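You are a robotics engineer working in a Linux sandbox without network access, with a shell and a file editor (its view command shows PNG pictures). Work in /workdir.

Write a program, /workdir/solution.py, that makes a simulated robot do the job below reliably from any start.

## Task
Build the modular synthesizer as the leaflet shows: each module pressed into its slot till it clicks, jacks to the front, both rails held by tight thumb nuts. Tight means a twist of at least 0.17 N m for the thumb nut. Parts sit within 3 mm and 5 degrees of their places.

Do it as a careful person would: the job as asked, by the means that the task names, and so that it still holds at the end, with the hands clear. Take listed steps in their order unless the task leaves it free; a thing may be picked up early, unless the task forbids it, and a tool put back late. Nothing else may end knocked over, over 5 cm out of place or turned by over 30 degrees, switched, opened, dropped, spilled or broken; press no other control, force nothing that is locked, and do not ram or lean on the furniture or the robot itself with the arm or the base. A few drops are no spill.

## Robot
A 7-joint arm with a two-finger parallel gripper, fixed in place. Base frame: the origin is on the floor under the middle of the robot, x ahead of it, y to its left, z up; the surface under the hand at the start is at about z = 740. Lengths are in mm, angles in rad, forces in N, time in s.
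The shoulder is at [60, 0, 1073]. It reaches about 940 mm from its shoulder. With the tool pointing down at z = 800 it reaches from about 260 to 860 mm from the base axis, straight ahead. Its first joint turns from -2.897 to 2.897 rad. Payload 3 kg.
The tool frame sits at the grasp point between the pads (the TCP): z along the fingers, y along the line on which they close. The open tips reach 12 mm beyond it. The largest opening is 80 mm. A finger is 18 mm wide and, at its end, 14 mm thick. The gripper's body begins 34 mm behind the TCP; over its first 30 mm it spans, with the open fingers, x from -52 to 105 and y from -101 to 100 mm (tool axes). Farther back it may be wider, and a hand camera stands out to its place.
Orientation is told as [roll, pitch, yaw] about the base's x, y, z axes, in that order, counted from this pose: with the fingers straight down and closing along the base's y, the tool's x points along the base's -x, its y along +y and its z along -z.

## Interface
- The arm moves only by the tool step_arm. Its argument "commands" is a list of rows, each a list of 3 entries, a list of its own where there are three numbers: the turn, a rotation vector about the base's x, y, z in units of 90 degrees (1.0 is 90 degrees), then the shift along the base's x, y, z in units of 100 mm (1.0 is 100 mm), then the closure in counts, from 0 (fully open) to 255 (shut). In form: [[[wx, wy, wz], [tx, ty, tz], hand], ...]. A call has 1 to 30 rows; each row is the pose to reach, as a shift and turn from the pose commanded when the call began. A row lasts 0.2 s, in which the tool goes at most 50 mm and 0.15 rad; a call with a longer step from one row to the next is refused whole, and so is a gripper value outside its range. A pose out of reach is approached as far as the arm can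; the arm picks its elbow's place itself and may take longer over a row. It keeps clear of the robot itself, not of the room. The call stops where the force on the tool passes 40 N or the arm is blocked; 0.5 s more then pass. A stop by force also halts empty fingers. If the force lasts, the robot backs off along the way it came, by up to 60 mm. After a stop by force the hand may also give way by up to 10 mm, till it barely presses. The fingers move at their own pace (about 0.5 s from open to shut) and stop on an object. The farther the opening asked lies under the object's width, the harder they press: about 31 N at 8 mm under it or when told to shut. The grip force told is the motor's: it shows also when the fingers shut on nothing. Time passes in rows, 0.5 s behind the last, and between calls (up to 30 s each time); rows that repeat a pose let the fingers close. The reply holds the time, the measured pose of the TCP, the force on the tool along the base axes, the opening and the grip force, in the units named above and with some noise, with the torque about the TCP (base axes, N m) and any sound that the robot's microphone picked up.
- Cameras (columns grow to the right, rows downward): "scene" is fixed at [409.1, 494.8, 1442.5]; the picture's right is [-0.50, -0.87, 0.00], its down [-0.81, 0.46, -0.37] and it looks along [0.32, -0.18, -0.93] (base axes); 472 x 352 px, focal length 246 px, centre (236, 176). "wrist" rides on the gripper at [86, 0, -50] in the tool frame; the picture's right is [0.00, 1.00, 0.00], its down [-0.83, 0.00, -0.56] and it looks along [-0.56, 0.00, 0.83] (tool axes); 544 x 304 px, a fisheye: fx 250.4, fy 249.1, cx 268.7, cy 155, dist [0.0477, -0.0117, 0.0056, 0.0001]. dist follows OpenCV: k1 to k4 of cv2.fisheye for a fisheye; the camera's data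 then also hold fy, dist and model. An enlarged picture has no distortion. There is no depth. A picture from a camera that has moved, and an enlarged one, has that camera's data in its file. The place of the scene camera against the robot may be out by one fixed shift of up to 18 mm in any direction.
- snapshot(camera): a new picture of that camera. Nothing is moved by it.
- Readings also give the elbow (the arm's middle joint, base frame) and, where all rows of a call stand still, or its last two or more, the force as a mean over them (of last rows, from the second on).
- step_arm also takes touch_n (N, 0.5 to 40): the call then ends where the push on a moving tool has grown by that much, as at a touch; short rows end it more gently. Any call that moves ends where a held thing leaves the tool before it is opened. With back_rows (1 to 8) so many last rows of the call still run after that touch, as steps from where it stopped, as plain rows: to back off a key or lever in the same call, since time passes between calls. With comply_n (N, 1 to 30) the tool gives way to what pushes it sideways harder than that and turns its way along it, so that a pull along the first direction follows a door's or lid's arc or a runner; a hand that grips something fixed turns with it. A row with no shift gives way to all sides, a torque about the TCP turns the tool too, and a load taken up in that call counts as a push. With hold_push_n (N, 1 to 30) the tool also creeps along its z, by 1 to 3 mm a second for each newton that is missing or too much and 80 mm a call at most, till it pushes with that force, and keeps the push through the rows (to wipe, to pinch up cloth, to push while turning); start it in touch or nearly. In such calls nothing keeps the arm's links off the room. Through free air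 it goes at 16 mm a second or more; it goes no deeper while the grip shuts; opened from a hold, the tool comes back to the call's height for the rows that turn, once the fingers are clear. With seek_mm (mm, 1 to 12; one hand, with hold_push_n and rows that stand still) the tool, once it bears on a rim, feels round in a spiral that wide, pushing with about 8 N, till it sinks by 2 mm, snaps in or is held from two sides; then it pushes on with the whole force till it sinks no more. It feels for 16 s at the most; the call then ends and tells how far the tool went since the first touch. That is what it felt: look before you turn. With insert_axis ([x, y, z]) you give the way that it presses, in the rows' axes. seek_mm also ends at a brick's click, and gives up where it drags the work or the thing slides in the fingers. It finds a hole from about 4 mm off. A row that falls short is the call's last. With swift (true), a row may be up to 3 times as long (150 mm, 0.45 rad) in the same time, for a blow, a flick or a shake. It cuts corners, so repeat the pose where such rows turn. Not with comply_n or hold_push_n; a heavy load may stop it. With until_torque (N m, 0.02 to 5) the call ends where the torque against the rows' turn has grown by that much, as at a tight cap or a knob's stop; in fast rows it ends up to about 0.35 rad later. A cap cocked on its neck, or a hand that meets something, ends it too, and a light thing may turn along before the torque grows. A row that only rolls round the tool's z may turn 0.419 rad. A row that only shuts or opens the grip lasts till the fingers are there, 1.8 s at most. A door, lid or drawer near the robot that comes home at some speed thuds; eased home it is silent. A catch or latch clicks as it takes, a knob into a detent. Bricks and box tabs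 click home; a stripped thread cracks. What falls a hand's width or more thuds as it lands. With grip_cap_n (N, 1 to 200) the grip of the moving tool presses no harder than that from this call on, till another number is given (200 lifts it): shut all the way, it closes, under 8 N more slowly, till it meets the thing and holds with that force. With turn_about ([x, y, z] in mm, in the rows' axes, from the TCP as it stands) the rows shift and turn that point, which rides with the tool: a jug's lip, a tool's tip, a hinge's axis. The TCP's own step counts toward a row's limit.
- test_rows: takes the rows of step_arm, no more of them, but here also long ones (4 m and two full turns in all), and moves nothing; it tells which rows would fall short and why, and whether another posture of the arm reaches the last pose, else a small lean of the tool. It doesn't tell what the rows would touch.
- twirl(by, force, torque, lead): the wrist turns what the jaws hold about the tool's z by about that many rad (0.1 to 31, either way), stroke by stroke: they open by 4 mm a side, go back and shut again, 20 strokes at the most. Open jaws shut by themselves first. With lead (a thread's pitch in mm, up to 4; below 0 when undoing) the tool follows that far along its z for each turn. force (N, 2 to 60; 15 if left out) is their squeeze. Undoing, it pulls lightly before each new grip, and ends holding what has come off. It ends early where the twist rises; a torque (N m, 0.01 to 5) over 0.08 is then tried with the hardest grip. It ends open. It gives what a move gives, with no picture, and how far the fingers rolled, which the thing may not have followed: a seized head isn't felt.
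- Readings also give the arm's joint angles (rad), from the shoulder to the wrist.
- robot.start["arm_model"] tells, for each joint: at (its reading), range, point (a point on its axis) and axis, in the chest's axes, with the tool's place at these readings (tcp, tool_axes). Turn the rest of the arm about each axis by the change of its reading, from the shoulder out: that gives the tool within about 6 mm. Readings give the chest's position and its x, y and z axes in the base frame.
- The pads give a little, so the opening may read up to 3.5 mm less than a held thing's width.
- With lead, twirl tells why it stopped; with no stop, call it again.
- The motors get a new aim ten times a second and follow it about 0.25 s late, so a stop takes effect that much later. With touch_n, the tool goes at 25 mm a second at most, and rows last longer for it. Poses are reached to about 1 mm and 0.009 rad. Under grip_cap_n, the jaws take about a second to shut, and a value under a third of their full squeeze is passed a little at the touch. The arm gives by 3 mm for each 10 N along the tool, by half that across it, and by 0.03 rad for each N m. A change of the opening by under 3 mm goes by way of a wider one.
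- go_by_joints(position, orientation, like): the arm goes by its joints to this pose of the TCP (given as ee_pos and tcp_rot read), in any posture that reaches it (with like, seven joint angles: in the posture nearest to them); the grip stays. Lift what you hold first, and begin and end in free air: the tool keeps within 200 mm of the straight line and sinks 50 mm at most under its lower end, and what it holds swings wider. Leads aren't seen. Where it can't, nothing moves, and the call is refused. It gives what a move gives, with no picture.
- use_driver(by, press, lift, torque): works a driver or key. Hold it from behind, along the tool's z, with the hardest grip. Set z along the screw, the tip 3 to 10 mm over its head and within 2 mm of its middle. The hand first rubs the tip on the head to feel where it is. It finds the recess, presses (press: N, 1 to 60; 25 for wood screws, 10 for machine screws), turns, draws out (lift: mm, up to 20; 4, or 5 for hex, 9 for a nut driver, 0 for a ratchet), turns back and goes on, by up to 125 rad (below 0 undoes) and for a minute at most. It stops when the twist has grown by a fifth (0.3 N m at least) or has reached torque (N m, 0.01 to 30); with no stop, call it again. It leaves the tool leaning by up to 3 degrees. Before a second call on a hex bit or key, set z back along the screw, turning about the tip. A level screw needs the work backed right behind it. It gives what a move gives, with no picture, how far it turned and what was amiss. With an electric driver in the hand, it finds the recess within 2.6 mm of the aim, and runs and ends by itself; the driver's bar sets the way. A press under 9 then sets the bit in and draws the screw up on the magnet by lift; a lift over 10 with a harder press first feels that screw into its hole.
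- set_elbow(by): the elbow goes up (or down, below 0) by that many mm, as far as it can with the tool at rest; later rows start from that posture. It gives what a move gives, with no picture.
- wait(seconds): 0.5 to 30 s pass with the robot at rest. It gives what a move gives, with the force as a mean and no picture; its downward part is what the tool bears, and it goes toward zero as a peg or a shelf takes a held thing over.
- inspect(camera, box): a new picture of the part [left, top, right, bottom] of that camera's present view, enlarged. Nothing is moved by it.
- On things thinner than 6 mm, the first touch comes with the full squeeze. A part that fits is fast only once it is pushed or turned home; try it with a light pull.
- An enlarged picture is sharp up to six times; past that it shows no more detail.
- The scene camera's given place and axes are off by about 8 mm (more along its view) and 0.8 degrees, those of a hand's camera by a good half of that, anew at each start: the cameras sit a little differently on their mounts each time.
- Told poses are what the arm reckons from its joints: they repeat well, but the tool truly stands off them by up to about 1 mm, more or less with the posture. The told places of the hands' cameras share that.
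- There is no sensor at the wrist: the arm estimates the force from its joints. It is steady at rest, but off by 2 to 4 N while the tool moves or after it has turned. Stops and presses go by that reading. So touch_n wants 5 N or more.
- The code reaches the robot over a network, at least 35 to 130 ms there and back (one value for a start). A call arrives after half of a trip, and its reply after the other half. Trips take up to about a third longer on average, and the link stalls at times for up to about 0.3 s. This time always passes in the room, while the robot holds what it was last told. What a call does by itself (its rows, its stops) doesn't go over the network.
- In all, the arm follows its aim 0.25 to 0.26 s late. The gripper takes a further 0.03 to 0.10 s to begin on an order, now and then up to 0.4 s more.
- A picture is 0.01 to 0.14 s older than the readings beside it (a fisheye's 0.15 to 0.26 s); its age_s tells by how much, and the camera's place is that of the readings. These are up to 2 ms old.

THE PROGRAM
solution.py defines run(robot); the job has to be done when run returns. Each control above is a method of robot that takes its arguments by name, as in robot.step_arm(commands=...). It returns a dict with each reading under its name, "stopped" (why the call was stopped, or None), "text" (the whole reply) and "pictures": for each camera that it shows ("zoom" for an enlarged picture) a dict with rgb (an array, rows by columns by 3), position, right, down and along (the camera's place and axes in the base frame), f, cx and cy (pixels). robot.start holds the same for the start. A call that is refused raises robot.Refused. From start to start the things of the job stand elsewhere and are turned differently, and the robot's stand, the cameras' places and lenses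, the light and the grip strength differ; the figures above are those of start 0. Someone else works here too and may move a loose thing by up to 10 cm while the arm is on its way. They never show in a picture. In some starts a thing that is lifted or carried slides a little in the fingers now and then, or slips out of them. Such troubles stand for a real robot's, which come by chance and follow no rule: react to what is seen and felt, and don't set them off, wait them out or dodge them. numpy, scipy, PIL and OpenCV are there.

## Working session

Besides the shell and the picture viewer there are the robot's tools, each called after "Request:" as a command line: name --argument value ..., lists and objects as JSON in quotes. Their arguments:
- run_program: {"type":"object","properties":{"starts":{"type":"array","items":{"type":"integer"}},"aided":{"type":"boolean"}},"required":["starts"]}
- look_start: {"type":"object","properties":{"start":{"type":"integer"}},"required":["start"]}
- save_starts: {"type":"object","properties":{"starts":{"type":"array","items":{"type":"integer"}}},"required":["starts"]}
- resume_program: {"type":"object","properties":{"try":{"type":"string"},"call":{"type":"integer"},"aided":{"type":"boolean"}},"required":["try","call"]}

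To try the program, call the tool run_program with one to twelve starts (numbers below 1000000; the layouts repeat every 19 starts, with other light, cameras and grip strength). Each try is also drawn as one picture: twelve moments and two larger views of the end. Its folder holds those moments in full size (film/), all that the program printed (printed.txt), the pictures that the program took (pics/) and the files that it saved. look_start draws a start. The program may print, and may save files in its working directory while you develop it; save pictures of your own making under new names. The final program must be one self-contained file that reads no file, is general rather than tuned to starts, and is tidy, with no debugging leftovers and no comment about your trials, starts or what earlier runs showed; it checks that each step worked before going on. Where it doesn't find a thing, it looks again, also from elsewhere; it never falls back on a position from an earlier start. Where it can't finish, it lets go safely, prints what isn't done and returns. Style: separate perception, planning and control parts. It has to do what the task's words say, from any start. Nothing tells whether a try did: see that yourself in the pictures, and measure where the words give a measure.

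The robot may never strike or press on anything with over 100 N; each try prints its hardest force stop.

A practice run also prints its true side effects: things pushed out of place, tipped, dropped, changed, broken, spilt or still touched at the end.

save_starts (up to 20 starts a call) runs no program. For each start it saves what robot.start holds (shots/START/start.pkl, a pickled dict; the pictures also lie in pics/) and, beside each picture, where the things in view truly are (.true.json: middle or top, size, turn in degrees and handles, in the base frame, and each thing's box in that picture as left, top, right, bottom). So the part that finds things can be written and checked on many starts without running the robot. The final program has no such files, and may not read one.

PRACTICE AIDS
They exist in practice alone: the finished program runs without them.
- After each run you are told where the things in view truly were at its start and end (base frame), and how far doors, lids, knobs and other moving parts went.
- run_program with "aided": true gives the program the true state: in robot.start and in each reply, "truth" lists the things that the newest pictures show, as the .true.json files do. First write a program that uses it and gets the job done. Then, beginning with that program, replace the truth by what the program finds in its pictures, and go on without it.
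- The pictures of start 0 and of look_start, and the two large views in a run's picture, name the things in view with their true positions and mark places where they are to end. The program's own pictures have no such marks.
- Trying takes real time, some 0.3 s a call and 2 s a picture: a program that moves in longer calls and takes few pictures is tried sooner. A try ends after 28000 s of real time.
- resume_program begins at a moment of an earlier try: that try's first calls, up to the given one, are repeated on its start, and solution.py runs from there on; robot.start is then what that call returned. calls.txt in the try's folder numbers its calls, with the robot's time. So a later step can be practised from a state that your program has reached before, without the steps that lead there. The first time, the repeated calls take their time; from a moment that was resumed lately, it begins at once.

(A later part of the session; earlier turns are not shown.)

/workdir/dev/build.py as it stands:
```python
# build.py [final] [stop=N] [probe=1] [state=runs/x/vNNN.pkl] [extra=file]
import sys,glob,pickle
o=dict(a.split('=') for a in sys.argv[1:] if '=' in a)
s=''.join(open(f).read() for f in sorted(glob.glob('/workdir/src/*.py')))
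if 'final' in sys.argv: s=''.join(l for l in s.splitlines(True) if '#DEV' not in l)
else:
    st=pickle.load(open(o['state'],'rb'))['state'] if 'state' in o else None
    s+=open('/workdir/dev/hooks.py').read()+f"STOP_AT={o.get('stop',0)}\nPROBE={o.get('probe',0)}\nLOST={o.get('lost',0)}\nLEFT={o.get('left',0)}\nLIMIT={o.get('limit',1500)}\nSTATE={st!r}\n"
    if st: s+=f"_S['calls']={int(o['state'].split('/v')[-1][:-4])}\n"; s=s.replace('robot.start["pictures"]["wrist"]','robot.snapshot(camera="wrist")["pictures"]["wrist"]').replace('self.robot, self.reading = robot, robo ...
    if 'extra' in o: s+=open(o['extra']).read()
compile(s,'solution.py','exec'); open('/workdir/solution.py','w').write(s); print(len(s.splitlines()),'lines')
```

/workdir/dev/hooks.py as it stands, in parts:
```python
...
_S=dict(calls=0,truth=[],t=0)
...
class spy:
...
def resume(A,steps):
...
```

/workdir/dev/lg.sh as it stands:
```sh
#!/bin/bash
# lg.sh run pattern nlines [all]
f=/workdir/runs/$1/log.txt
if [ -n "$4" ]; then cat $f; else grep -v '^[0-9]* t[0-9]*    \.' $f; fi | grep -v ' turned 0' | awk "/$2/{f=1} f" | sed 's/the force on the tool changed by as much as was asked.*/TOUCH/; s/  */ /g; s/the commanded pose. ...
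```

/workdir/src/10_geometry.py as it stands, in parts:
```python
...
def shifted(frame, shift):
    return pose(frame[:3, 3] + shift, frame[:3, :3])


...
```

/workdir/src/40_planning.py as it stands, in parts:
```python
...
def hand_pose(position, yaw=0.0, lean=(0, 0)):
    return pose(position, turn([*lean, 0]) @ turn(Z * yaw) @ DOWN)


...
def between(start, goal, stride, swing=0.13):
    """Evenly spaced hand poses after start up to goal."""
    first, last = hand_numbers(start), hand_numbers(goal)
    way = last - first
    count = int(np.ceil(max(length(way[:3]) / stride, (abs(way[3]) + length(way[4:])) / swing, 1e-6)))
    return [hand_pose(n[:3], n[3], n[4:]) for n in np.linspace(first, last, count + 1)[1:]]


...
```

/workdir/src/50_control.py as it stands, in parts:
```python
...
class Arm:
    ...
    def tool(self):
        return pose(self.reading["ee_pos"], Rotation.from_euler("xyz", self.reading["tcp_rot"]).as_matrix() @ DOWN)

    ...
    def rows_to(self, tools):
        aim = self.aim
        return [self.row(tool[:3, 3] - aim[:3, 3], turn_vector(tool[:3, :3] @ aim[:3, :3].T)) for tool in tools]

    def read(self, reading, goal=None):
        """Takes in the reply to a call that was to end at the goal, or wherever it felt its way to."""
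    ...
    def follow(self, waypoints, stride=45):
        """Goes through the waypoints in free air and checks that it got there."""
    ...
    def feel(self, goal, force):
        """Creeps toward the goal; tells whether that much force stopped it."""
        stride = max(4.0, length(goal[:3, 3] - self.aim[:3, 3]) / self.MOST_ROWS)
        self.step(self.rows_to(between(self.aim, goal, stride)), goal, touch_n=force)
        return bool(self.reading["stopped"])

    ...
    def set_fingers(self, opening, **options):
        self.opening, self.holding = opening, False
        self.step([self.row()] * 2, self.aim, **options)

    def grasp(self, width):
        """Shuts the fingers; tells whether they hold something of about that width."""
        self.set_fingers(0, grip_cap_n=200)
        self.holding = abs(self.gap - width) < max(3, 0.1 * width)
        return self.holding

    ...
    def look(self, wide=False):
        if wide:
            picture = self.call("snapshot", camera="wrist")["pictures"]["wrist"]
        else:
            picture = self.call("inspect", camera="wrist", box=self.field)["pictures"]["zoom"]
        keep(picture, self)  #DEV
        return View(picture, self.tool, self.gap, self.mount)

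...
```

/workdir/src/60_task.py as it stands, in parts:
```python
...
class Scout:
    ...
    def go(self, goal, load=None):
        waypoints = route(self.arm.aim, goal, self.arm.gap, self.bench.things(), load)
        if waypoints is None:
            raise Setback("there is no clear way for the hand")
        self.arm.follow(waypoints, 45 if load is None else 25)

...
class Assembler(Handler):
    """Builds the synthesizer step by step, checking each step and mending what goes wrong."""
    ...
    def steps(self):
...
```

Request:
run_program --starts '[1001,1002,1003,1004]' --aided true

```text
start 1001: the program ran to its end; ended at 1374 s after 1053 calls; force stops 0; side effects: none; picture: runs/038_start1001/film.png
truly, at the start (base frame, mm): clamp rail middle [506.0, 160.0, 766.0], turned -90.0 degrees; clamp rail middle [458.0, 160.0, 766.0], turned -90.0 degrees; oscillator module middle [580.0, -105.0, 786.0], turned -90.0 degrees; noise module middle [580.0, 490.0, 786.0], turned -90.0 degrees; filter module middle [580.0, 425.0, 786.0], turned -90.0 degrees; envelope module middle [580.0, 360.0, 786.0], turned -90.0 degrees; delay module middle [580.0, -170.0, 786.0], turned -90.0 degrees; output module middle [580.0, -40.0, 786.0], turned -90.0 degrees; thumb nut middle [704.0, 438.0, 760.0], turned 37.0 degrees; thumb nut middle [706.0, 356.0, 760.0], turned 4.0 degrees; thumb nut middle [695.0, -40.0, 760.0], turned -90.0 degrees; thumb nut middle [695.0, -110.0, 760.0], turned -90.0 degrees; module case middle [632.0, 160.0, 790.0], turned -90.0 degrees; grey kit board middle [580.0, 160.0, 753.0], turned -90.0 degrees; synthesizer leaflet middle [865.0, 154.0, 873.0], turned -94.0 degrees
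truly, at the end (base frame, mm): clamp rail middle [699.0, 159.0, 811.0], turned -90.0 degrees; clamp rail middle [567.0, 160.0, 811.0], turned -90.0 degrees; oscillator module middle [633.0, 258.0, 794.0], turned -90.0 degrees; noise module middle [633.0, 219.0, 794.0], turned -90.0 degrees; filter module middle [633.0, 180.0, 794.0], turned -90.0 degrees; envelope module middle [633.0, 141.0, 794.0], turned -90.0 degrees; delay module middle [633.0, 102.0, 794.0], turned -90.0 degrees; output module middle [633.0, 63.0, 794.0], turned -90.0 degrees; thumb nut middle [567.0, 288.0, 827.0], turned 63.0 degrees; thumb nut middle [699.0, 288.0, 827.0], turned 4.0 degrees; thumb nut middle [699.0, 32.0, 827.0], turned -90.0 degrees; thumb nut middle [567.0, 32.0, 827.0], turned -90.0 degrees; module case middle [633.0, 160.0, 790.0], turned -90.0 degrees; grey kit board middle [580.0, 160.0, 753.0], turned -90.0 degrees; synthesizer leaflet middle [865.0, 154.0, 873.0], turned -94.0 degrees
DROP envelope call 121 row 7 -> [ -5. 217.  18.] yaw -98.0 tilt 86
envelope module: dropped
DROP delay call 218 row 10 -> [  35. -176.   57.] yaw -128.0 tilt 49
delay module: dropped
DROP output call 287 row 7 -> [ -10. -210.   18.] yaw -91.0 tilt 86
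output module: dropped
output module: the arm fell short of its aim
DROP nut call 855 row 11 -> [-38. 160.   9.] yaw 36.0 tilt 29
front left nut: dropped
DROP nut call 970 row 5 -> [  19. -224.    7.] yaw -90.0 tilt 0
front right nut: dropped
final check: the rail is not seen in its place
final check: the rail is not seen in its place
final check: the rail is not seen in its place
The synthesizer is built.

start 1002: the program ran to its end; ended at 1034 s after 825 calls; force stops 0; side effects: none; picture: runs/038_start1002/film.png
truly, at the start (base frame, mm): clamp rail middle [506.0, 260.0, 766.0], turned -90.0 degrees; clamp rail middle [458.0, 260.0, 766.0], turned -90.0 degrees; oscillator module middle [580.0, -5.0, 786.0], turned -90.0 degrees; noise module middle [580.0, 590.0, 786.0], turned -90.0 degrees; filter module middle [580.0, 525.0, 786.0], turned -90.0 degrees; envelope module middle [580.0, 460.0, 786.0], turned -90.0 degrees; delay module middle [580.0, -70.0, 786.0], turned -90.0 degrees; output module middle [580.0, 60.0, 786.0], turned -90.0 degrees; thumb nut middle [707.0, 524.0, 760.0], turned 155.0 degrees; thumb nut middle [695.0, 460.0, 760.0], turned -90.0 degrees; thumb nut middle [695.0, 60.0, 760.0], turned -90.0 degrees; thumb nut middle [695.0, -10.0, 760.0], turned -90.0 degrees; grey kit board middle [580.0, 260.0, 753.0], turned -90.0 degrees; module case middle [632.0, 260.0, 790.0], turned -90.0 degrees
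truly, at the end (base frame, mm): clamp rail middle [606.0, 260.0, 815.0], turned -90.0 degrees; clamp rail middle [698.0, 259.0, 811.0], turned -90.0 degrees; oscillator module middle [632.0, 358.0, 794.0], turned -90.0 degrees; noise module middle [632.0, 319.0, 794.0], turned -90.0 degrees; filter module middle [632.0, 280.0, 794.0], turned -90.0 degrees; envelope module middle [632.0, 241.0, 794.0], turned -90.0 degrees; delay module middle [632.0, 202.0, 794.0], turned -90.0 degrees; output module middle [632.0, 163.0, 794.0], turned -90.0 degrees; thumb nut middle [707.0, 524.0, 760.0], turned 155.0 degrees; thumb nut middle [695.0, 460.0, 760.0], turned -90.0 degrees; thumb nut middle [695.0, 60.0, 760.0], turned -90.0 degrees; thumb nut middle [695.0, -10.0, 760.0], turned -90.0 degrees; module case middle [632.0, 260.0, 790.0], turned -90.0 degrees; grey kit board middle [580.0, 260.0, 753.0], turned -90.0 degrees; synthesizer leaflet middle [866.0, 320.0, 873.0], turned -87.0 degrees
DROP oscillator call 34 row 6 -> [ -54. -288.   18.] yaw -102.0 tilt 86
oscillator module: dropped
oscillator module: the arm fell short of its aim
oscillator module: the arm was stopped in row 2: the arm was blocked (arm near the robot's body); the commanded pose is now the measured one
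oscillator module: the arm was stopped in row 3: the arm was blocked (arm near the robot's body); the commanded pose is now the measured one
oscillator module: the arm was stopped in row 17: the arm was blocked (arm near the robot's body); the commanded pose is now the measured one
DROP filter call 368 row 8 -> [-33. 155.  63.] yaw -90.0 tilt 49
filter module: dropped
DROP delay call 472 row 9 -> [  19. -314.   18.] yaw -103.0 tilt 86
delay module: dropped
DROP output call 577 row 8 -> [ -5. -90.  73.] yaw -72.0 tilt 56
output module: dropped
DROP rail call 648 row 9 -> [-26.   1.  61.] yaw -90.0 tilt 90
back rail: dropped
front rail: the hand cannot get at the rail
front rail: the hand cannot get at the rail
front rail: the hand cannot get at the rail
front rail: the hand cannot get at the rail
Not done: front rail, back left nut, front left nut, back right nut, front right nut, final check

start 1003: the program ran to its end; ended at 513 s after 402 calls; force stops 0; side effects: none; picture: runs/038_start1003/film.png
truly, at the start (base frame, mm): clamp rail middle [556.0, 110.0, 766.0], turned -90.0 degrees; clamp rail middle [508.0, 110.0, 766.0], turned -90.0 degrees; oscillator module middle [630.0, -155.0, 786.0], turned -90.0 degrees; noise module middle [630.0, 440.0, 786.0], turned -90.0 degrees; filter module middle [630.0, 375.0, 786.0], turned -90.0 degrees; envelope module middle [630.0, 310.0, 786.0], turned -90.0 degrees; delay module middle [630.0, -220.0, 786.0], turned -90.0 degrees; output module middle [630.0, -90.0, 786.0], turned -90.0 degrees; thumb nut middle [760.0, 364.0, 760.0], turned -29.0 degrees; thumb nut middle [765.0, 297.0, 760.0], turned -55.0 degrees; thumb nut middle [745.0, -160.0, 760.0], turned -90.0 degrees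; yellow t-shirt middle [600.0, 644.0, 775.0], its own corners (two of the hem, then the upper outer ends) [[595.0, 563.0, 742.0], [577.0, 639.0, 741.0], [698.0, 660.0, 741.0], [527.0, 583.0, 743.0]], the middle of its top edge [652.0, 736.0, 742.0], 17% lying open
truly, at the end (base frame, mm): clamp rail middle [749.0, 109.0, 811.0], turned -90.0 degrees; clamp rail middle [585.0, 111.0, 758.0], turned -90.0 degrees; oscillator module middle [682.0, 208.0, 794.0], turned -90.0 degrees; noise module middle [682.0, 169.0, 794.0], turned -90.0 degrees; filter module middle [682.0, 130.0, 794.0], turned -90.0 degrees; envelope module middle [682.0, 91.0, 794.0], turned -90.0 degrees; delay module middle [682.0, 52.0, 794.0], turned -90.0 degrees; output module middle [682.0, 13.0, 794.0], turned -90.0 degrees; thumb nut middle [760.0, 364.0, 760.0], turned -29.0 degrees; thumb nut middle [765.0, 297.0, 760.0], turned -55.0 degrees; thumb nut middle [745.0, -90.0, 760.0], turned -90.0 degrees; thumb nut middle [745.0, -160.0, 760.0], turned -90.0 degrees; module case middle [682.0, 110.0, 790.0], turned -90.0 degrees; grey kit board middle [630.0, 110.0, 753.0], turned -90.0 degrees; synthesizer leaflet middle [920.0, 131.0, 873.0], turned -92.0 degrees
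DROP delay call 150 row 11 -> [ -18. -163.   40.] yaw -88.0 tilt 9
delay module: dropped
DROP rail call 245 row 11 -> [53. -0. 62.] yaw -90.0 tilt 90
back rail: dropped
DROP rail call 332 row 9 -> [-98.   1.   5.] yaw -90.0 tilt 0
front rail: dropped
front rail: the hand cannot get at the rail
front rail: the hand cannot get at the rail
front rail: the hand cannot get at the rail
Not done: front rail, back left nut, front left nut, back right nut, front right nut, final check

start 1004: the program ran to its end; ended at 702 s after 470 calls; force stops 0; side effects: none; picture: runs/038_start1004/film.png
truly, at the start (base frame, mm): clamp rail middle [606.0, 110.0, 766.0], turned -90.0 degrees; clamp rail middle [558.0, 110.0, 766.0], turned -90.0 degrees; oscillator module middle [680.0, -155.0, 786.0], turned -90.0 degrees; noise module middle [680.0, 440.0, 786.0], turned -90.0 degrees; filter module middle [680.0, 375.0, 786.0], turned -90.0 degrees; envelope module middle [680.0, 310.0, 786.0], turned -90.0 degrees; delay module middle [680.0, -220.0, 786.0], turned -90.0 degrees; output module middle [680.0, -90.0, 786.0], turned -90.0 degrees; thumb nut middle [811.0, 366.0, 760.0], turned -90.0 degrees; thumb nut middle [795.0, 310.0, 760.0], turned -90.0 degrees; thumb nut middle [795.0, -90.0, 760.0], turned -90.0 degrees; thumb nut middle [795.0, -160.0, 760.0], turned -90.0 degrees; module case middle [732.0, 110.0, 790.0], turned -90.0 degrees; grey kit board middle [680.0, 110.0, 753.0], turned -90.0 degrees
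truly, at the end (base frame, mm): clamp rail middle [798.0, 110.0, 811.0], turned -90.0 degrees; clamp rail middle [666.0, 110.0, 811.0], turned -90.0 degrees; oscillator module middle [732.0, 208.0, 794.0], turned -90.0 degrees; noise module middle [732.0, 169.0, 794.0], turned -90.0 degrees; filter module middle [732.0, 130.0, 794.0], turned -90.0 degrees; envelope module middle [732.0, 91.0, 794.0], turned -90.0 degrees; delay module middle [732.0, 52.0, 794.0], turned -90.0 degrees; output module middle [732.0, 13.0, 794.0], turned -90.0 degrees; thumb nut middle [666.0, 238.0, 827.0], turned -92.0 degrees; thumb nut middle [798.0, 238.0, 827.0], turned -90.0 degrees; thumb nut middle [798.0, -18.0, 827.0], turned -90.0 degrees; thumb nut middle [666.0, -18.0, 827.0], turned -88.0 degrees; module case middle [732.0, 110.0, 790.0], turned -90.0 degrees; grey kit board middle [680.0, 110.0, 753.0], turned -90.0 degrees; synthesizer leaflet middle [958.0, 49.0, 873.0], turned -86.0 degrees
DROP oscillator call 34 row 10 -> [ -9. -74.  70.] yaw 64.0 tilt 90
oscillator module: dropped
DROP nut call 345 row 7 -> [ 66. 126.  75.] yaw -90.0 tilt 0
back left nut: dropped
DROP nut call 409 row 7 -> [  66. -128.   74.] yaw -90.0 tilt 0
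back right nut: dropped
The synthesizer is built.
```

```bash
cd /workdir; W=150 dev/lg.sh 038_start1002 '===== front rail' 30 | grep -v unreach; echo; W=150 dev/lg.sh 038_start1003 'DROP rail call 332' 30 | grep -v unreach; echo; grep -a "sits rail" runs/038_*/log.txt | cut -c9-170 | sed 's/  */ /g'
```

```text
692 t835 ===== front rail
734 t891 found rail [783.07 276.41 734.41] 1.08 0.58 False
734 t891 found rail [606.2 260.37 814.97] 1.47 0.56 True
734 t891 found rail [584.24 619.77 758.54] 0.55 0.51 False
743 t912 confirm rail [608.3 259.76 813.61] [ 2.1 -0.61 -1.36 -0.15 -12.96 0.06] 0.7 | err [ 2.3 -0.24 -1.39] yaw -90.0 tilt 90
743 t912 case [632.11 258.97 753.81] [-0.22 0.09 0.02 -0. 0. -0.09] 0.61 | err [ 0.11 -1.03 0.21] yaw -90.0 tilt 0
743 t912 SETBACK the hand cannot get at the rail
744 t915 ===== front rail
756 t927 found rail [606.42 258.97 813.56] 1.48 0.6 True
765 t943 confirm rail [608.28 261.86 813.75] [ 1.86 2.89 0.19 -0.4 -14.15 -0.14] 0.71 | err [ 2.28 1.86 -1.25] yaw -90.0 tilt 90
765 t943 case [631.92 259.07 754.07] [-0.41 0.19 0.28 -0. 0. -0.09] 0.6 | err [-0.08 -0.93 0.47] yaw -90.0 tilt 0
765 t943 SETBACK the hand cannot get at the rail
766 t946 ===== front rail
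775 t955 located [632.29 258.88 753.79] [-0.04 0. 0. -0. 0. -0.16] 0.6
789 t971 found rail [606.26 259.17 814.54] 1.44 0.69 True
798 t992 confirm rail [607.65 259.9 814.24] [ 1.38 0.73 -0.3 -0.56 -8.92 -0.08] 0.68 | err [ 1.65 -0.1 -0.76] yaw -90.0 tilt 90
798 t992 case [632.09 258.71 753.32] [-0.21 -0.18 -0.47 -0. 0. 0.08] 0.61 | err [ 0.09 -1.29 -0.28] yaw -90.0 tilt 0
798 t992 SETBACK the hand cannot get at the rail
799 t995 ===== front rail
814 t1010 found rail [605.74 259.45 812.78] 1.56 0.64 True
823 t1030 confirm rail [607.98 259.04 814.3 ] [ 2.24 -0.41 1.52 0.32 -18.21 0.21] 0.7 | err [ 1.98 -0.96 -0.7 ] yaw -90.0 tilt 90
823 t1030 case [631.94 258.62 753.79] [-0.35 -0.26 -0.01 -0. 0. 0.05] 0.6 | err [-0.06 -1.38 0.19] yaw -90.0 tilt 0
823 t1030 SETBACK the hand cannot get at the rail

332 t427 DROP rail call 332 row 9 -> [-98. 1. 5.] yaw -90.0 tilt 0
332 t427 SETBACK dropped
334 t430 ===== front rail
338 t436 found rail [585.37 107.98 765.37] 0.0 0.76 True
347 t444 confirm rail [583.01 110.96 763.35] [-2.36 2.98 -2.02 -0. 0. -0.1 ] 0.54 | err [-1.99 -0.04 5.35] yaw -90.0 tilt 0
347 t444 gone rail [583.01 110.96 763.35] 0.63 [584.64 111.07 759.01]
347 t444 found rail [583.04 110.96 763.28] 0.0 0.54 True
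347 t444 case [683.53 110.24 752.25] [ 0.79 -0.35 -0.31 -0. -0. -0.08] 0.64 | err [ 1.53 0.24 -1.35] yaw -90.0 tilt 0
356 t456 confirm rail [585.3 110.91 756.51] [ 2.27 -0.05 -6.77 0. -0. -0.01] 0.77 | err [ 0.3 -0.09 -1.49] yaw -90.0 tilt 0
356 t456 case [683.16 109.96 752.45] [ 0.42 -0.63 -0.11 -0. -0. -0.14] 0.66 | err [ 1.16 -0.04 -1.15] yaw -90.0 tilt 0
356 t456 SETBACK the hand cannot get at the rail
357 t459 ===== front rail
366 t468 located [682.5 110.23 753.21] [-0.24 -0.36 0.66 0. -0. -0.11] 0.59
369 t474 found rail [584.66 107.83 765.13] 0.0 0.76 True
378 t482 confirm rail [583.96 111.31 761.66] [-0.7 3.48 -3.47 -0. 0. -0.11] 0.59 | err [-1.04 0.31 3.66] yaw -90.0 tilt 0
378 t482 gone rail [583.96 111.31 761.66] 0.71 [584.99 111.3 758.49]
378 t482 found rail [583.96 111.31 761.67] 0.0 0.59 True
378 t482 case [683.37 110.38 752.73] [ 0.87 0.14 -0.48 -0. -0. 0.02] 0.66 | err [ 1.37 0.38 -0.87] yaw -90.0 tilt 0
387 t494 confirm rail [585.49 111.07 756.8 ] [ 1.54 -0.24 -4.86 0. -0. -0.05] 0.67 | err [ 0.49 0.07 -1.2 ] yaw -90.0 tilt 0
387 t494 case [683.26 110.07 752.59] [ 0.76 -0.16 -0.62 0. -0. -0.02] 0.63 | err [ 1.26 0.07 -1.01] yaw -90.0 tilt 0
387 t494 SETBACK the hand cannot get at the rail
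388 t498 ===== front rail
391 t500 found rail [584.78 107.93 764.59] 0.0 0.76 True
400 t509 confirm rail [584.24 111.27 761.8 ] [-0.53 3.34 -2.79 -0. 0. 0.24] 0.59 | err [-0.76 0.27 3.8 ] yaw -90.0 tilt 0
400 t509 case [683.33 110.32 753.11] [ 0.83 0.08 -0.1 -0. -0. 0.07] 0.65 | err [ 1.33 0.32 -0.49] yaw -90.0 tilt 0
400 t509 SETBACK the hand cannot get at the rail

_start1001/log.txt:796 t1042 sits rail [ 0.46 -0.59 0.23 0. -0. 0.01] 0.48 [ 0.5 -0.62 0.46 4.06 0.29 31.38] | err [ 0.31 0.59 -1.01] yaw -90.0 tilt 0
_start1001/log.txt:822 t1076 sits rail [ 0.27 -0.57 -0.18 0. 0. 0.06] 0.65 [ 0.62 -0.1 0.61 3.59 0.59 4.15] | err [-0.19 -0.03 -1.26] yaw -90.0 tilt 0
_start1001/log.txt:1013 t1317 sits rail [ 0.16 -0.29 0.15 -0. -0. -0.01] 0.46 [ 0.48 7.24 0.48 13.03 0.28 -2.06] | err [ 0.87 1.3 -1.13] yaw -90.0 tilt 
_start1001/log.txt:1023 t1331 sits rail [ 0.05 0.07 0.39 -0. -0. -0. ] 0.47 [ 0.46 5.74 0.48 10.76 0.28 -2.86] | err [ 0.7 1.52 -1.02] yaw -90.0 tilt 
_start1001/log.txt:1042 t1357 sits rail [ 0.29 -0.03 0.21 -0. -0. -0.02] 0.45 [ 0.49 -0.16 0.47 9.86 0.26 4.73] | err [ 1.39 1.83 -1.14] yaw -90.0 tilt 
_start1001/log.txt:1052 t1370 sits rail [-0.08 -0.23 0.4 0. -0. -0.07] 0.46 [ 0.44 6.39 0.45 16.26 0.27 0.07] | err [ 0.53 1.4 -0.79] yaw -90.0 tilt 
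_start1001/log.txt:1052 t1370 sits rail [ 0.07 -0.11 -0.09 0. -0. 0.04] 0.63 [ 0.62 1.18 0.61 0.99 0.48 18.53] | err [ 0.68 0.59 -1.27] yaw -90.0 tilt 
_start1002/log.txt:692 t835 sits rail [-0.1 -0.66 -0.44 -0. -0. 0.01] 0.51 [ 0.46 0.63 0.48 1.17 0.23 -3.02] | err [ 0.23 -0.8 -1.05] yaw -90.0 tilt 0
_start1003/log.txt:319 t407 sits rail [ 0.42 -0.69 0.49 -0. -0. 0.02] 0.55 [ 0.46 5.72 0.36 8.54 0.24 64.82] | err [ 0.16 0.95 -1.35] yaw -90.0 tilt 0
_start1004/log.txt:306 t440 sits rail [ 0.05 -0.26 -0.28 0. -0. -0.11] 0.53 [ 0.46 8.79 0.51 2.92 0.41 13.16] | err [ 0.2 1.06 -2.02] yaw -90.0 tilt 0
_start1004/log.txt:332 t475 sits rail [-0.33 0.18 0.38 0. -0. -0.03] 0.68 [0.69 1.09 0.67 2.08 0.69 1.17] | err [-0.2 1.61 -1.63] yaw -90.0 tilt 0
_start1004/log.txt:469 t696 sits rail [ 0.24 0.08 -0.34 -0. -0. -0.08] 0.5 [0.55 6.32 0.56 5.73 0.33 8.03] | err [ 0.3 1.4 -2.14] yaw -90.0 tilt 0
_start1004/log.txt:469 t696 sits rail [-0.16 -0.1 0.15 0. -0. -0.03] 0.76 [ 0.77 -0.21 0.7 3.6 0.7 3.3 ] | err [-0.1 1.08 -1.65] yaw -90.0 tilt 0
```

```bash
cd /workdir && cat > dev/x_rail.py <<'EOF'

def run(robot):
    robot=spy(robot); A=Assembler(robot); resume(A,list(A.steps())); b=A.bench; arm=A.arm; b.loose=[t for t in b.loose if t.name!='rail']
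    def tr():
        arm.look(wide=True); x=min([t for t in _S['truth'] if t['name'].startswith('clamp')],key=lambda t:t['centre'][0]); print(x['centre'],x['yaw'],x['tilt'],arm.tool[:3,3],arm.reading['contact_force']); return x
    A.go(hand_pose((585,60,790))); arm.set_fingers(0); arm.feel(hand_pose((585,60,768)),6); tr()
    r=robot.step_arm(commands=arm.rows_to(between(arm.aim,shifted(arm.aim,Y*110),8)),hold_push_n=5); arm.read(r); print(r['text'][-300:])
    arm.follow([shifted(arm.aim,Z*60)]); x=tr()
    for off in (50,90,125):
        arm.set_fingers(30); c=np.array(x['centre'],float); a=np.radians(x['yaw'])+np.pi; p=c+off*np.array([np.cos(a),np.sin(a),0])+Z*9
        A.go(hand_pose(p+Z*30,a)); arm.feel(hand_pose(p,a),9); arm.grasp(16); arm.follow([shifted(arm.aim,Z*50)],10); robot.wait(seconds=4); print(off); tr()
        arm.feel(hand_pose(p,a),7); arm.set_fingers(30); arm.follow([shifted(arm.aim,Z*60)]); x=tr()
EOF
python3 dev/build.py state=runs/038_start1003/v400.pkl extra=dev/x_rail.py
```

```text
1906 lines
```

Request:
resume_program --try "038_start1003" --call 400 --aided true

```text
start 1003: the program crashed; ended at 524 s after 11 calls; force stops 2, the hardest at 42 N; side effects: none; picture: runs/039_start1003/film.png
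truly, at the start (base frame, mm): clamp rail middle [556.0, 110.0, 766.0], turned -90.0 degrees; clamp rail middle [508.0, 110.0, 766.0], turned -90.0 degrees; oscillator module middle [630.0, -155.0, 786.0], turned -90.0 degrees; noise module middle [630.0, 440.0, 786.0], turned -90.0 degrees; filter module middle [630.0, 375.0, 786.0], turned -90.0 degrees; envelope module middle [630.0, 310.0, 786.0], turned -90.0 degrees; delay module middle [630.0, -220.0, 786.0], turned -90.0 degrees; output module middle [630.0, -90.0, 786.0], turned -90.0 degrees; thumb nut middle [760.0, 364.0, 760.0], turned -29.0 degrees; thumb nut middle [765.0, 297.0, 760.0], turned -55.0 degrees; thumb nut middle [745.0, -160.0, 760.0], turned -90.0 degrees; yellow t-shirt middle [600.0, 644.0, 775.0], its own corners (two of the hem, then the upper outer ends) [[595.0, 563.0, 742.0], [577.0, 639.0, 741.0], [698.0, 660.0, 741.0], [527.0, 583.0, 743.0]], the middle of its top edge [652.0, 736.0, 742.0], 17% lying open
truly, at the end (base frame, mm): clamp rail middle [749.0, 109.0, 811.0], turned -90.0 degrees; clamp rail middle [585.0, 112.0, 758.0], turned -90.0 degrees; oscillator module middle [682.0, 208.0, 794.0], turned -90.0 degrees; noise module middle [682.0, 169.0, 794.0], turned -90.0 degrees; filter module middle [682.0, 130.0, 794.0], turned -90.0 degrees; envelope module middle [682.0, 91.0, 794.0], turned -90.0 degrees; delay module middle [682.0, 52.0, 794.0], turned -90.0 degrees; output module middle [682.0, 13.0, 794.0], turned -90.0 degrees; thumb nut middle [760.0, 364.0, 760.0], turned -29.0 degrees; thumb nut middle [745.0, -90.0, 760.0], turned -90.0 degrees; thumb nut middle [745.0, -160.0, 760.0], turned -90.0 degrees; grey kit board middle [630.0, 110.0, 753.0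], turned -90.0 degrees; module case middle [682.0, 110.0, 790.0], turned -90.0 degrees; synthesizer leaflet middle [920.0, 131.0, 873.0], turned -92.0 degrees
[585.0, 111.0, 758.0] -90.0 0 [585.2  60.3 774.4] [-2.6, 0.2, 4.4]
-4.538]
chest position: [-0.1, -0.1, 1072.9]
chest axes: [[1.0, 0.0, 0.0], [0.0, 1.0, 0.0001], [0.0, -0.0001, 1.0]]
stops so far: 1, the hardest at 40 N
stopped in row 3: the force on the tool passed its limit at 40 N (the readings are from after the stop); the commanded pose is now the measured one
[585.0, 112.0, 758.0] -90.0 0 [584.9  64.6 834.9] [-0.4, 0.3, -1.0]
Traceback (most recent call last):
  File "solution.py", line 1905, in run
    A.go(hand_pose(p+Z*30,a)); arm.feel(hand_pose(p,a),9); arm.grasp(16); arm.follow([shifted(arm.aim,Z*50)],10); robot.wait(seconds=4); print(off); tr()
    ~~~~^^^^^^^^^^^^^^^^^^^^^
  File "solution.py", line 1417, in go
    self.arm.follow(waypoints, 45 if load is None else 25)
    ~~~~~~~~~~~~~~~^^^^^^^^^^^^^^^^^^^^^^^^^^^^^^^^^^^^^^^
  File "solution.py", line 1340, in follow
    self.step(self.rows_to(batch), batch[-1])
    ~~~~~~~~~^^^^^^^^^^^^^^^^^^^^^^^^^^^^^^^^
  File "solution.py", line 1327, in step
    raise Setback(f"the arm was {self.reading['stopped']}")
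<run_path>.Setback: the arm was stopped in row 16: the force on the tool passed its limit at 42 N (the readings are from after the stop); the commanded pose is now the measured one
```

```bash
cd /workdir && W=130 dev/lg.sh 038_start1001 'DROP output' 500 | awk '/===== back rail/{exit} {print}' | grep -v "False$" | awk '/unreach/{n++; next} {if(n)print "  (" n " unreachable)"; n=0; print}' | grep -v " still \| found "; W=130 dev/lg.sh 038_start1002 'DROP osc' 500 | awk '/===== noise/{exit} {print}' | grep -v "False$" | awk '/unreach/{n++; next} {if(n)print "  (" n " unreachable)"; n=0; print}' | grep -v " still \| found "
```

```text
287 t411 DROP output call 287 row 7 -> [ -10. -210. 18.] yaw -91.0 tilt 86
287 t411 SETBACK dropped
289 t413 ===== output module
317 t470 confirm output [622.6 -49.01 771.82] [-0.77 -0.35 -0.42 -1.72 -0.08 -0. ] 0.66 | err [ 0.6 -0.01 -0.18] yaw -91.0 tilt 86
318 t470 take output [622.17 -81.17 773.76 -1.58 0.71 -0.01] 26.0 1.23
327 t494 held output [-0.61 -0.34 -1.08 -0.26 0.75 0.91] 0.51 | err [ 0.5 0.13 -1.44] yaw 0.0 tilt 0
  (9 unreachable)
343 t504 RESYNC [ 0.48 -1.36 -2.74 0.26 -1.38 -0.17]
  (6 unreachable)
353 t508 RESYNC [-1.46 -2.49 -2.24 1.26 0.11 0.11]
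  (24 unreachable)
379 t509 confirm output [512.27 375.39 785.45] [-0.84 -0.35 0.02 -0. -0. -0.85] 0.66 | err [-0.73 -0.61 -0.55] yaw -1.0 tilt 0
  (123 unreachable)
503 t509 take output [512.27 375.39 817.84 -0.02 -0.01 -0.6 ] 26.0 0.82
505 t532 RESYNC [-0.73 -1.07 -2.1 0.46 -0.75 0.07]
513 t545 held output [-0.14 -1.67 0.42 0.05 -0.57 -0.51] 0.69 | err [ 0.35 -1.22 0.15] yaw 178.0 tilt 86
517 t552 RESYNC [ -0.13 -1.45 -13.53 0.37 -0.22 0.42]
518 t552 RESYNC [ 0.27 -3.15 -6.93 0.8 -0.39 0.32]
518 t552 SETBACK the arm fell short of its aim
519 t554 RESYNC [ 0.13 -0.74 -56.33 0.11 -0. 0.43]
520 t554 RESYNC [ -0.37 -1.54 -47.23 0.61 -0.12 0.48]
520 t554 ===== output module
  (6 unreachable)
537 t568 located [633.21 160.62 753.11] [ 0.69 0.02 -0.37 0. -0. 0.12] 0.65
627 t772 confirm output [621.89 62.47 811.87] [ 0.35 1.7 -3.96 -3.02 -1.6 -1.55] 0.44 | err [ 155.89 -363.53 39.87] yaw -180.0 til
  (12 unreachable)
711 t928 confirm output [466.68 426.27 771.02] [ 0.36 0.04 1.53 0.05 -0.84 -0.14] 0.6 | err [ 0.68 0.27 -0.98] yaw -180.0 tilt 86
  (4 unreachable)
716 t928 take output [430.41 424.95 773.5 3.36 -0. -0.89] 34.0 1.25
726 t957 held output [ 2.63 -1.34 -1.72 -2.42 2.38 4.11] 0.37 | err [ 4.86 2.78 -2.53] yaw 0.0 tilt 5
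729 t962 RESYNC [-0.34 0.28 -0.62 -0.89 0.57 0.63]
744 t976 confirm output [650. 421.77 785.33] [-3.15 -3.86 0.52 -0. -0. -3.45] 0.64 | err [ 1. -0.23 -0.67] yaw -3.0 tilt 0
745 t976 take output [650. 421.77 814.73 1.51 0. -0. ] 34.0 0.0
753 t992 held output [ 0.4 0.65 0.26 0.73 -0.05 -0.19] 0.59 | err [ 0.63 0.09 -0.22] yaw -90.0 tilt 1
753 t992 case [632.46 160.41 753.66] [-0.76 -0.22 0.55 -0. 0. -0.07] 0.74 | err [0.46 0.41 0.06] yaw -90.0 tilt 0
765 t1009 pressed output 1.24
770 t1012 sits output [ 0.02 -0.14 0.15 0. 0. 0.01] 0.84 [] | err [ 0.37 -0.24 -0.29] yaw -90.0 tilt 0
770 t1012 case [632.57 160.33 753.55] [-0.64 -0.3 0.44 0. 0. -0.1 ] 0.73 | err [ 0.57 0.33 -0.05] yaw -90.0 tilt 0
34 t48 DROP oscillator call 34 row 6 -> [ -54. -288. 18.] yaw -102.0 tilt 86
34 t48 SETBACK dropped
36 t50 ===== oscillator module
40 t53 gone delay [580.29 -70.61 785.51] 0.19 [579.53 -65.34 785.18]
51 t64 gone output [580.32 59.1 786.02] 0.71 [579.35 61.91 787.19]
63 t100 confirm oscillator [578.19 -28.79 773.51] [-0.12 -0.69 -0.35 1.54 0.18 0.01] 0.55 | err [0.19 0.21 1.51] yaw -102.0 tilt 8
64 t100 take oscillator [554.74 -14.55 789.35 -0.2 0.07 -0.16] 50.1 0.81
72 t118 held oscillator [-2.19 -1.42 -2. 0.52 0.76 -0.35] 0.38 | err [-1.44 -2.02 -1.02] yaw -177.0 tilt 85
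104 t173 confirm oscillator [466.55 -4.39 771.38] [ 0.64 -0.57 -2.64 0.09 1.47 0.27] 0.48 | err [ 0.55 -0.39 -0.62] yaw -180.0 til
  (1 unreachable)
106 t173 take oscillator [434.39 -4.54 773.34 3.15 -0.01 -0.71] 34.0 1.17
109 t190 RESYNC [ 23.06 -0.11 17.31 20.6 13.91 -31.2 ]
110 t191 RESYNC [ 22.96 -0.11 17.21 20.15 13.77 -30.19]
110 t191 SETBACK the arm fell short of its aim
111 t193 RESYNC [ 0.36 0.65 -71.3 -0.1 0.22 -0.08]
112 t195 RESYNC [ 0.36 0.05 -58.4 -0.06 0.27 -0.08]
112 t195 ===== oscillator module
  (18 unreachable)
133 t198 SETBACK the arm was stopped in row 2: the arm was blocked (arm near the robot's body); 
134 t199 RESYNC [ 8.29 0.05 -55.2 -0.08 0.07 0.08]
135 t200 RESYNC [ 8.29 0.05 -55.2 -0.08 0.07 0.08]
135 t200 ===== oscillator module
  (36 unreachable)
173 t203 SETBACK the arm was stopped in row 3: the arm was blocked (arm near the robot's body); 
174 t205 RESYNC [ -0.19 -0.53 -29.5 0.13 -0.4 -0.11]
175 t206 RESYNC [ -0.19 -0.53 -28.4 0.04 -0.64 -0.08]
175 t206 ===== oscillator module
  (9 unreachable)
186 t210 SETBACK the arm was stopped in row 17: the arm was blocked (arm near the robot's body); 
187 t211 RESYNC [ 2.65 0.19 -31.3 -0.1 -0.05 0.13]
188 t214 ===== oscillator module
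  (33 unreachable)
224 t216 located [633.39 260.01 754.59] [ 1.09 0.71 0.39 -0. 0. -0.07] 0.68
  (6 unreachable)
232 t221 RESYNC [-0.55 -1.22 -1.91 0.28 -0.57 0.17]
  (3 unreachable)
239 t225 RESYNC [-1.07 -1.24 -2.04 0.33 -0.41 -0.07]
  (24 unreachable)
265 t226 confirm oscillator [466.85 -3.53 772.63] [ 0.33 0.87 1.68 0.59 -0.77 -0.01] 0.6 | err [0.85 0.47 0.63] yaw -180.0 tilt 86
266 t226 take oscillator [434.67 -3.69 774.16 3.15 0. -0.72] 34.0 1.19
275 t251 held oscillator [-1.34 0.88 0.88 -0.27 -0.22 -0.09] 0.49 | err [-1.01 0.27 -1.11] yaw 180.0 tilt 1
  (6 unreachable)
299 t275 confirm oscillator [465.28 -5.32 785.8 ] [-0.25 -0.87 -0.49 -0. -0. -0.05] 0.61 | err [-0.72 -1.32 -0.2 ] yaw 180.0 tilt 
300 t275 take oscillator [465.28 -5.32 815.2 -1.57 -0. -0. ] 34.0 0.0
309 t293 held oscillator [ 0.38 -1.69 0.03 -0.99 -0.16 -0.24] 0.55 | err [ 0.5 -0.99 -0.97] yaw -90.0 tilt 1
309 t293 case [631.56 258.39 753.78] [-1.83 -1.62 -0.81 -0. 0. -0.02] 0.71 | err [-0.44 -1.61 0.18] yaw -90.0 tilt 0
321 t310 pressed oscillator 0.62
326 t314 sits oscillator [ 0.28 0.1 0.18 -0. 0. 0.16] 0.7 [] | err [ 0.19 -2.01 -0.14] yaw -90.0 tilt 0
326 t314 case [632.04 258.54 753.61] [-1.35 -1.47 -0.98 -0. 0. 0.03] 0.69 | err [ 0.04 -1.46 0.01] yaw -90.0 tilt 0
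```

```bash
cd /workdir && ls && wc -l src/* && cat dev/build.py && cat src/00_head.py
```

```text
dev
pics
runs
shots
solution.py
src
start0
    8 src/00_head.py
  151 src/10_geometry.py
  210 src/20_shape.py
  154 src/30_vision.py
  330 src/32_search.py
  144 src/34_bench.py
  263 src/40_planning.py
  141 src/50_control.py
  435 src/60_task.py
 1836 total
# build.py [final] [stop=N] [probe=1] [state=runs/x/vNNN.pkl] [extra=file]
import sys,glob,pickle
o=dict(a.split('=') for a in sys.argv[1:] if '=' in a)
s=''.join(open(f).read() for f in sorted(glob.glob('/workdir/src/*.py')))
if 'final' in sys.argv: s=''.join(l for l in s.splitlines(True) if '#DEV' not in l)
else:
    st=pickle.load(open(o['state'],'rb'))['state'] if 'state' in o else None
    s+=open('/workdir/dev/hooks.py').read()+f"STOP_AT={o.get('stop',0)}\nPROBE={o.get('probe',0)}\nLOST={o.get('lost',0)}\nLEFT={o.get('left',0)}\nLIMIT={o.get('limit',1500)}\nSTATE={st!r}\n"
    if st: s+=f"_S['calls']={int(o['state'].split('/v')[-1][:-4])}\n"; s=s.replace('robot.start["pictures"]["wrist"]','robot.snapshot(camera="wrist")["pictures"]["wrist"]').replace('self.robot, self.reading = robot, robot.start','self.robot, self.reading = robot, robot.wait(seconds=0.5)')
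    if 'extra' in o: s+=open(o['extra']).read()
compile(s,'solution.py','exec'); open('/workdir/solution.py','w').write(s); print(len(s.splitlines()),'lines')
"""Builds the modular synthesizer: six modules, two rails and four thumb nuts.

Perception fits edge models of the parts to pictures of the wrist camera, planning chooses grips
and ways that keep the hand clear, and control drives the arm. The job, at the end, runs the
steps in order, checks each of them and looks again when one goes wrong.

Lengths are in mm and angles in rad; poses are 4 x 4 matrices, in the base frame unless told otherwise.
"""
```

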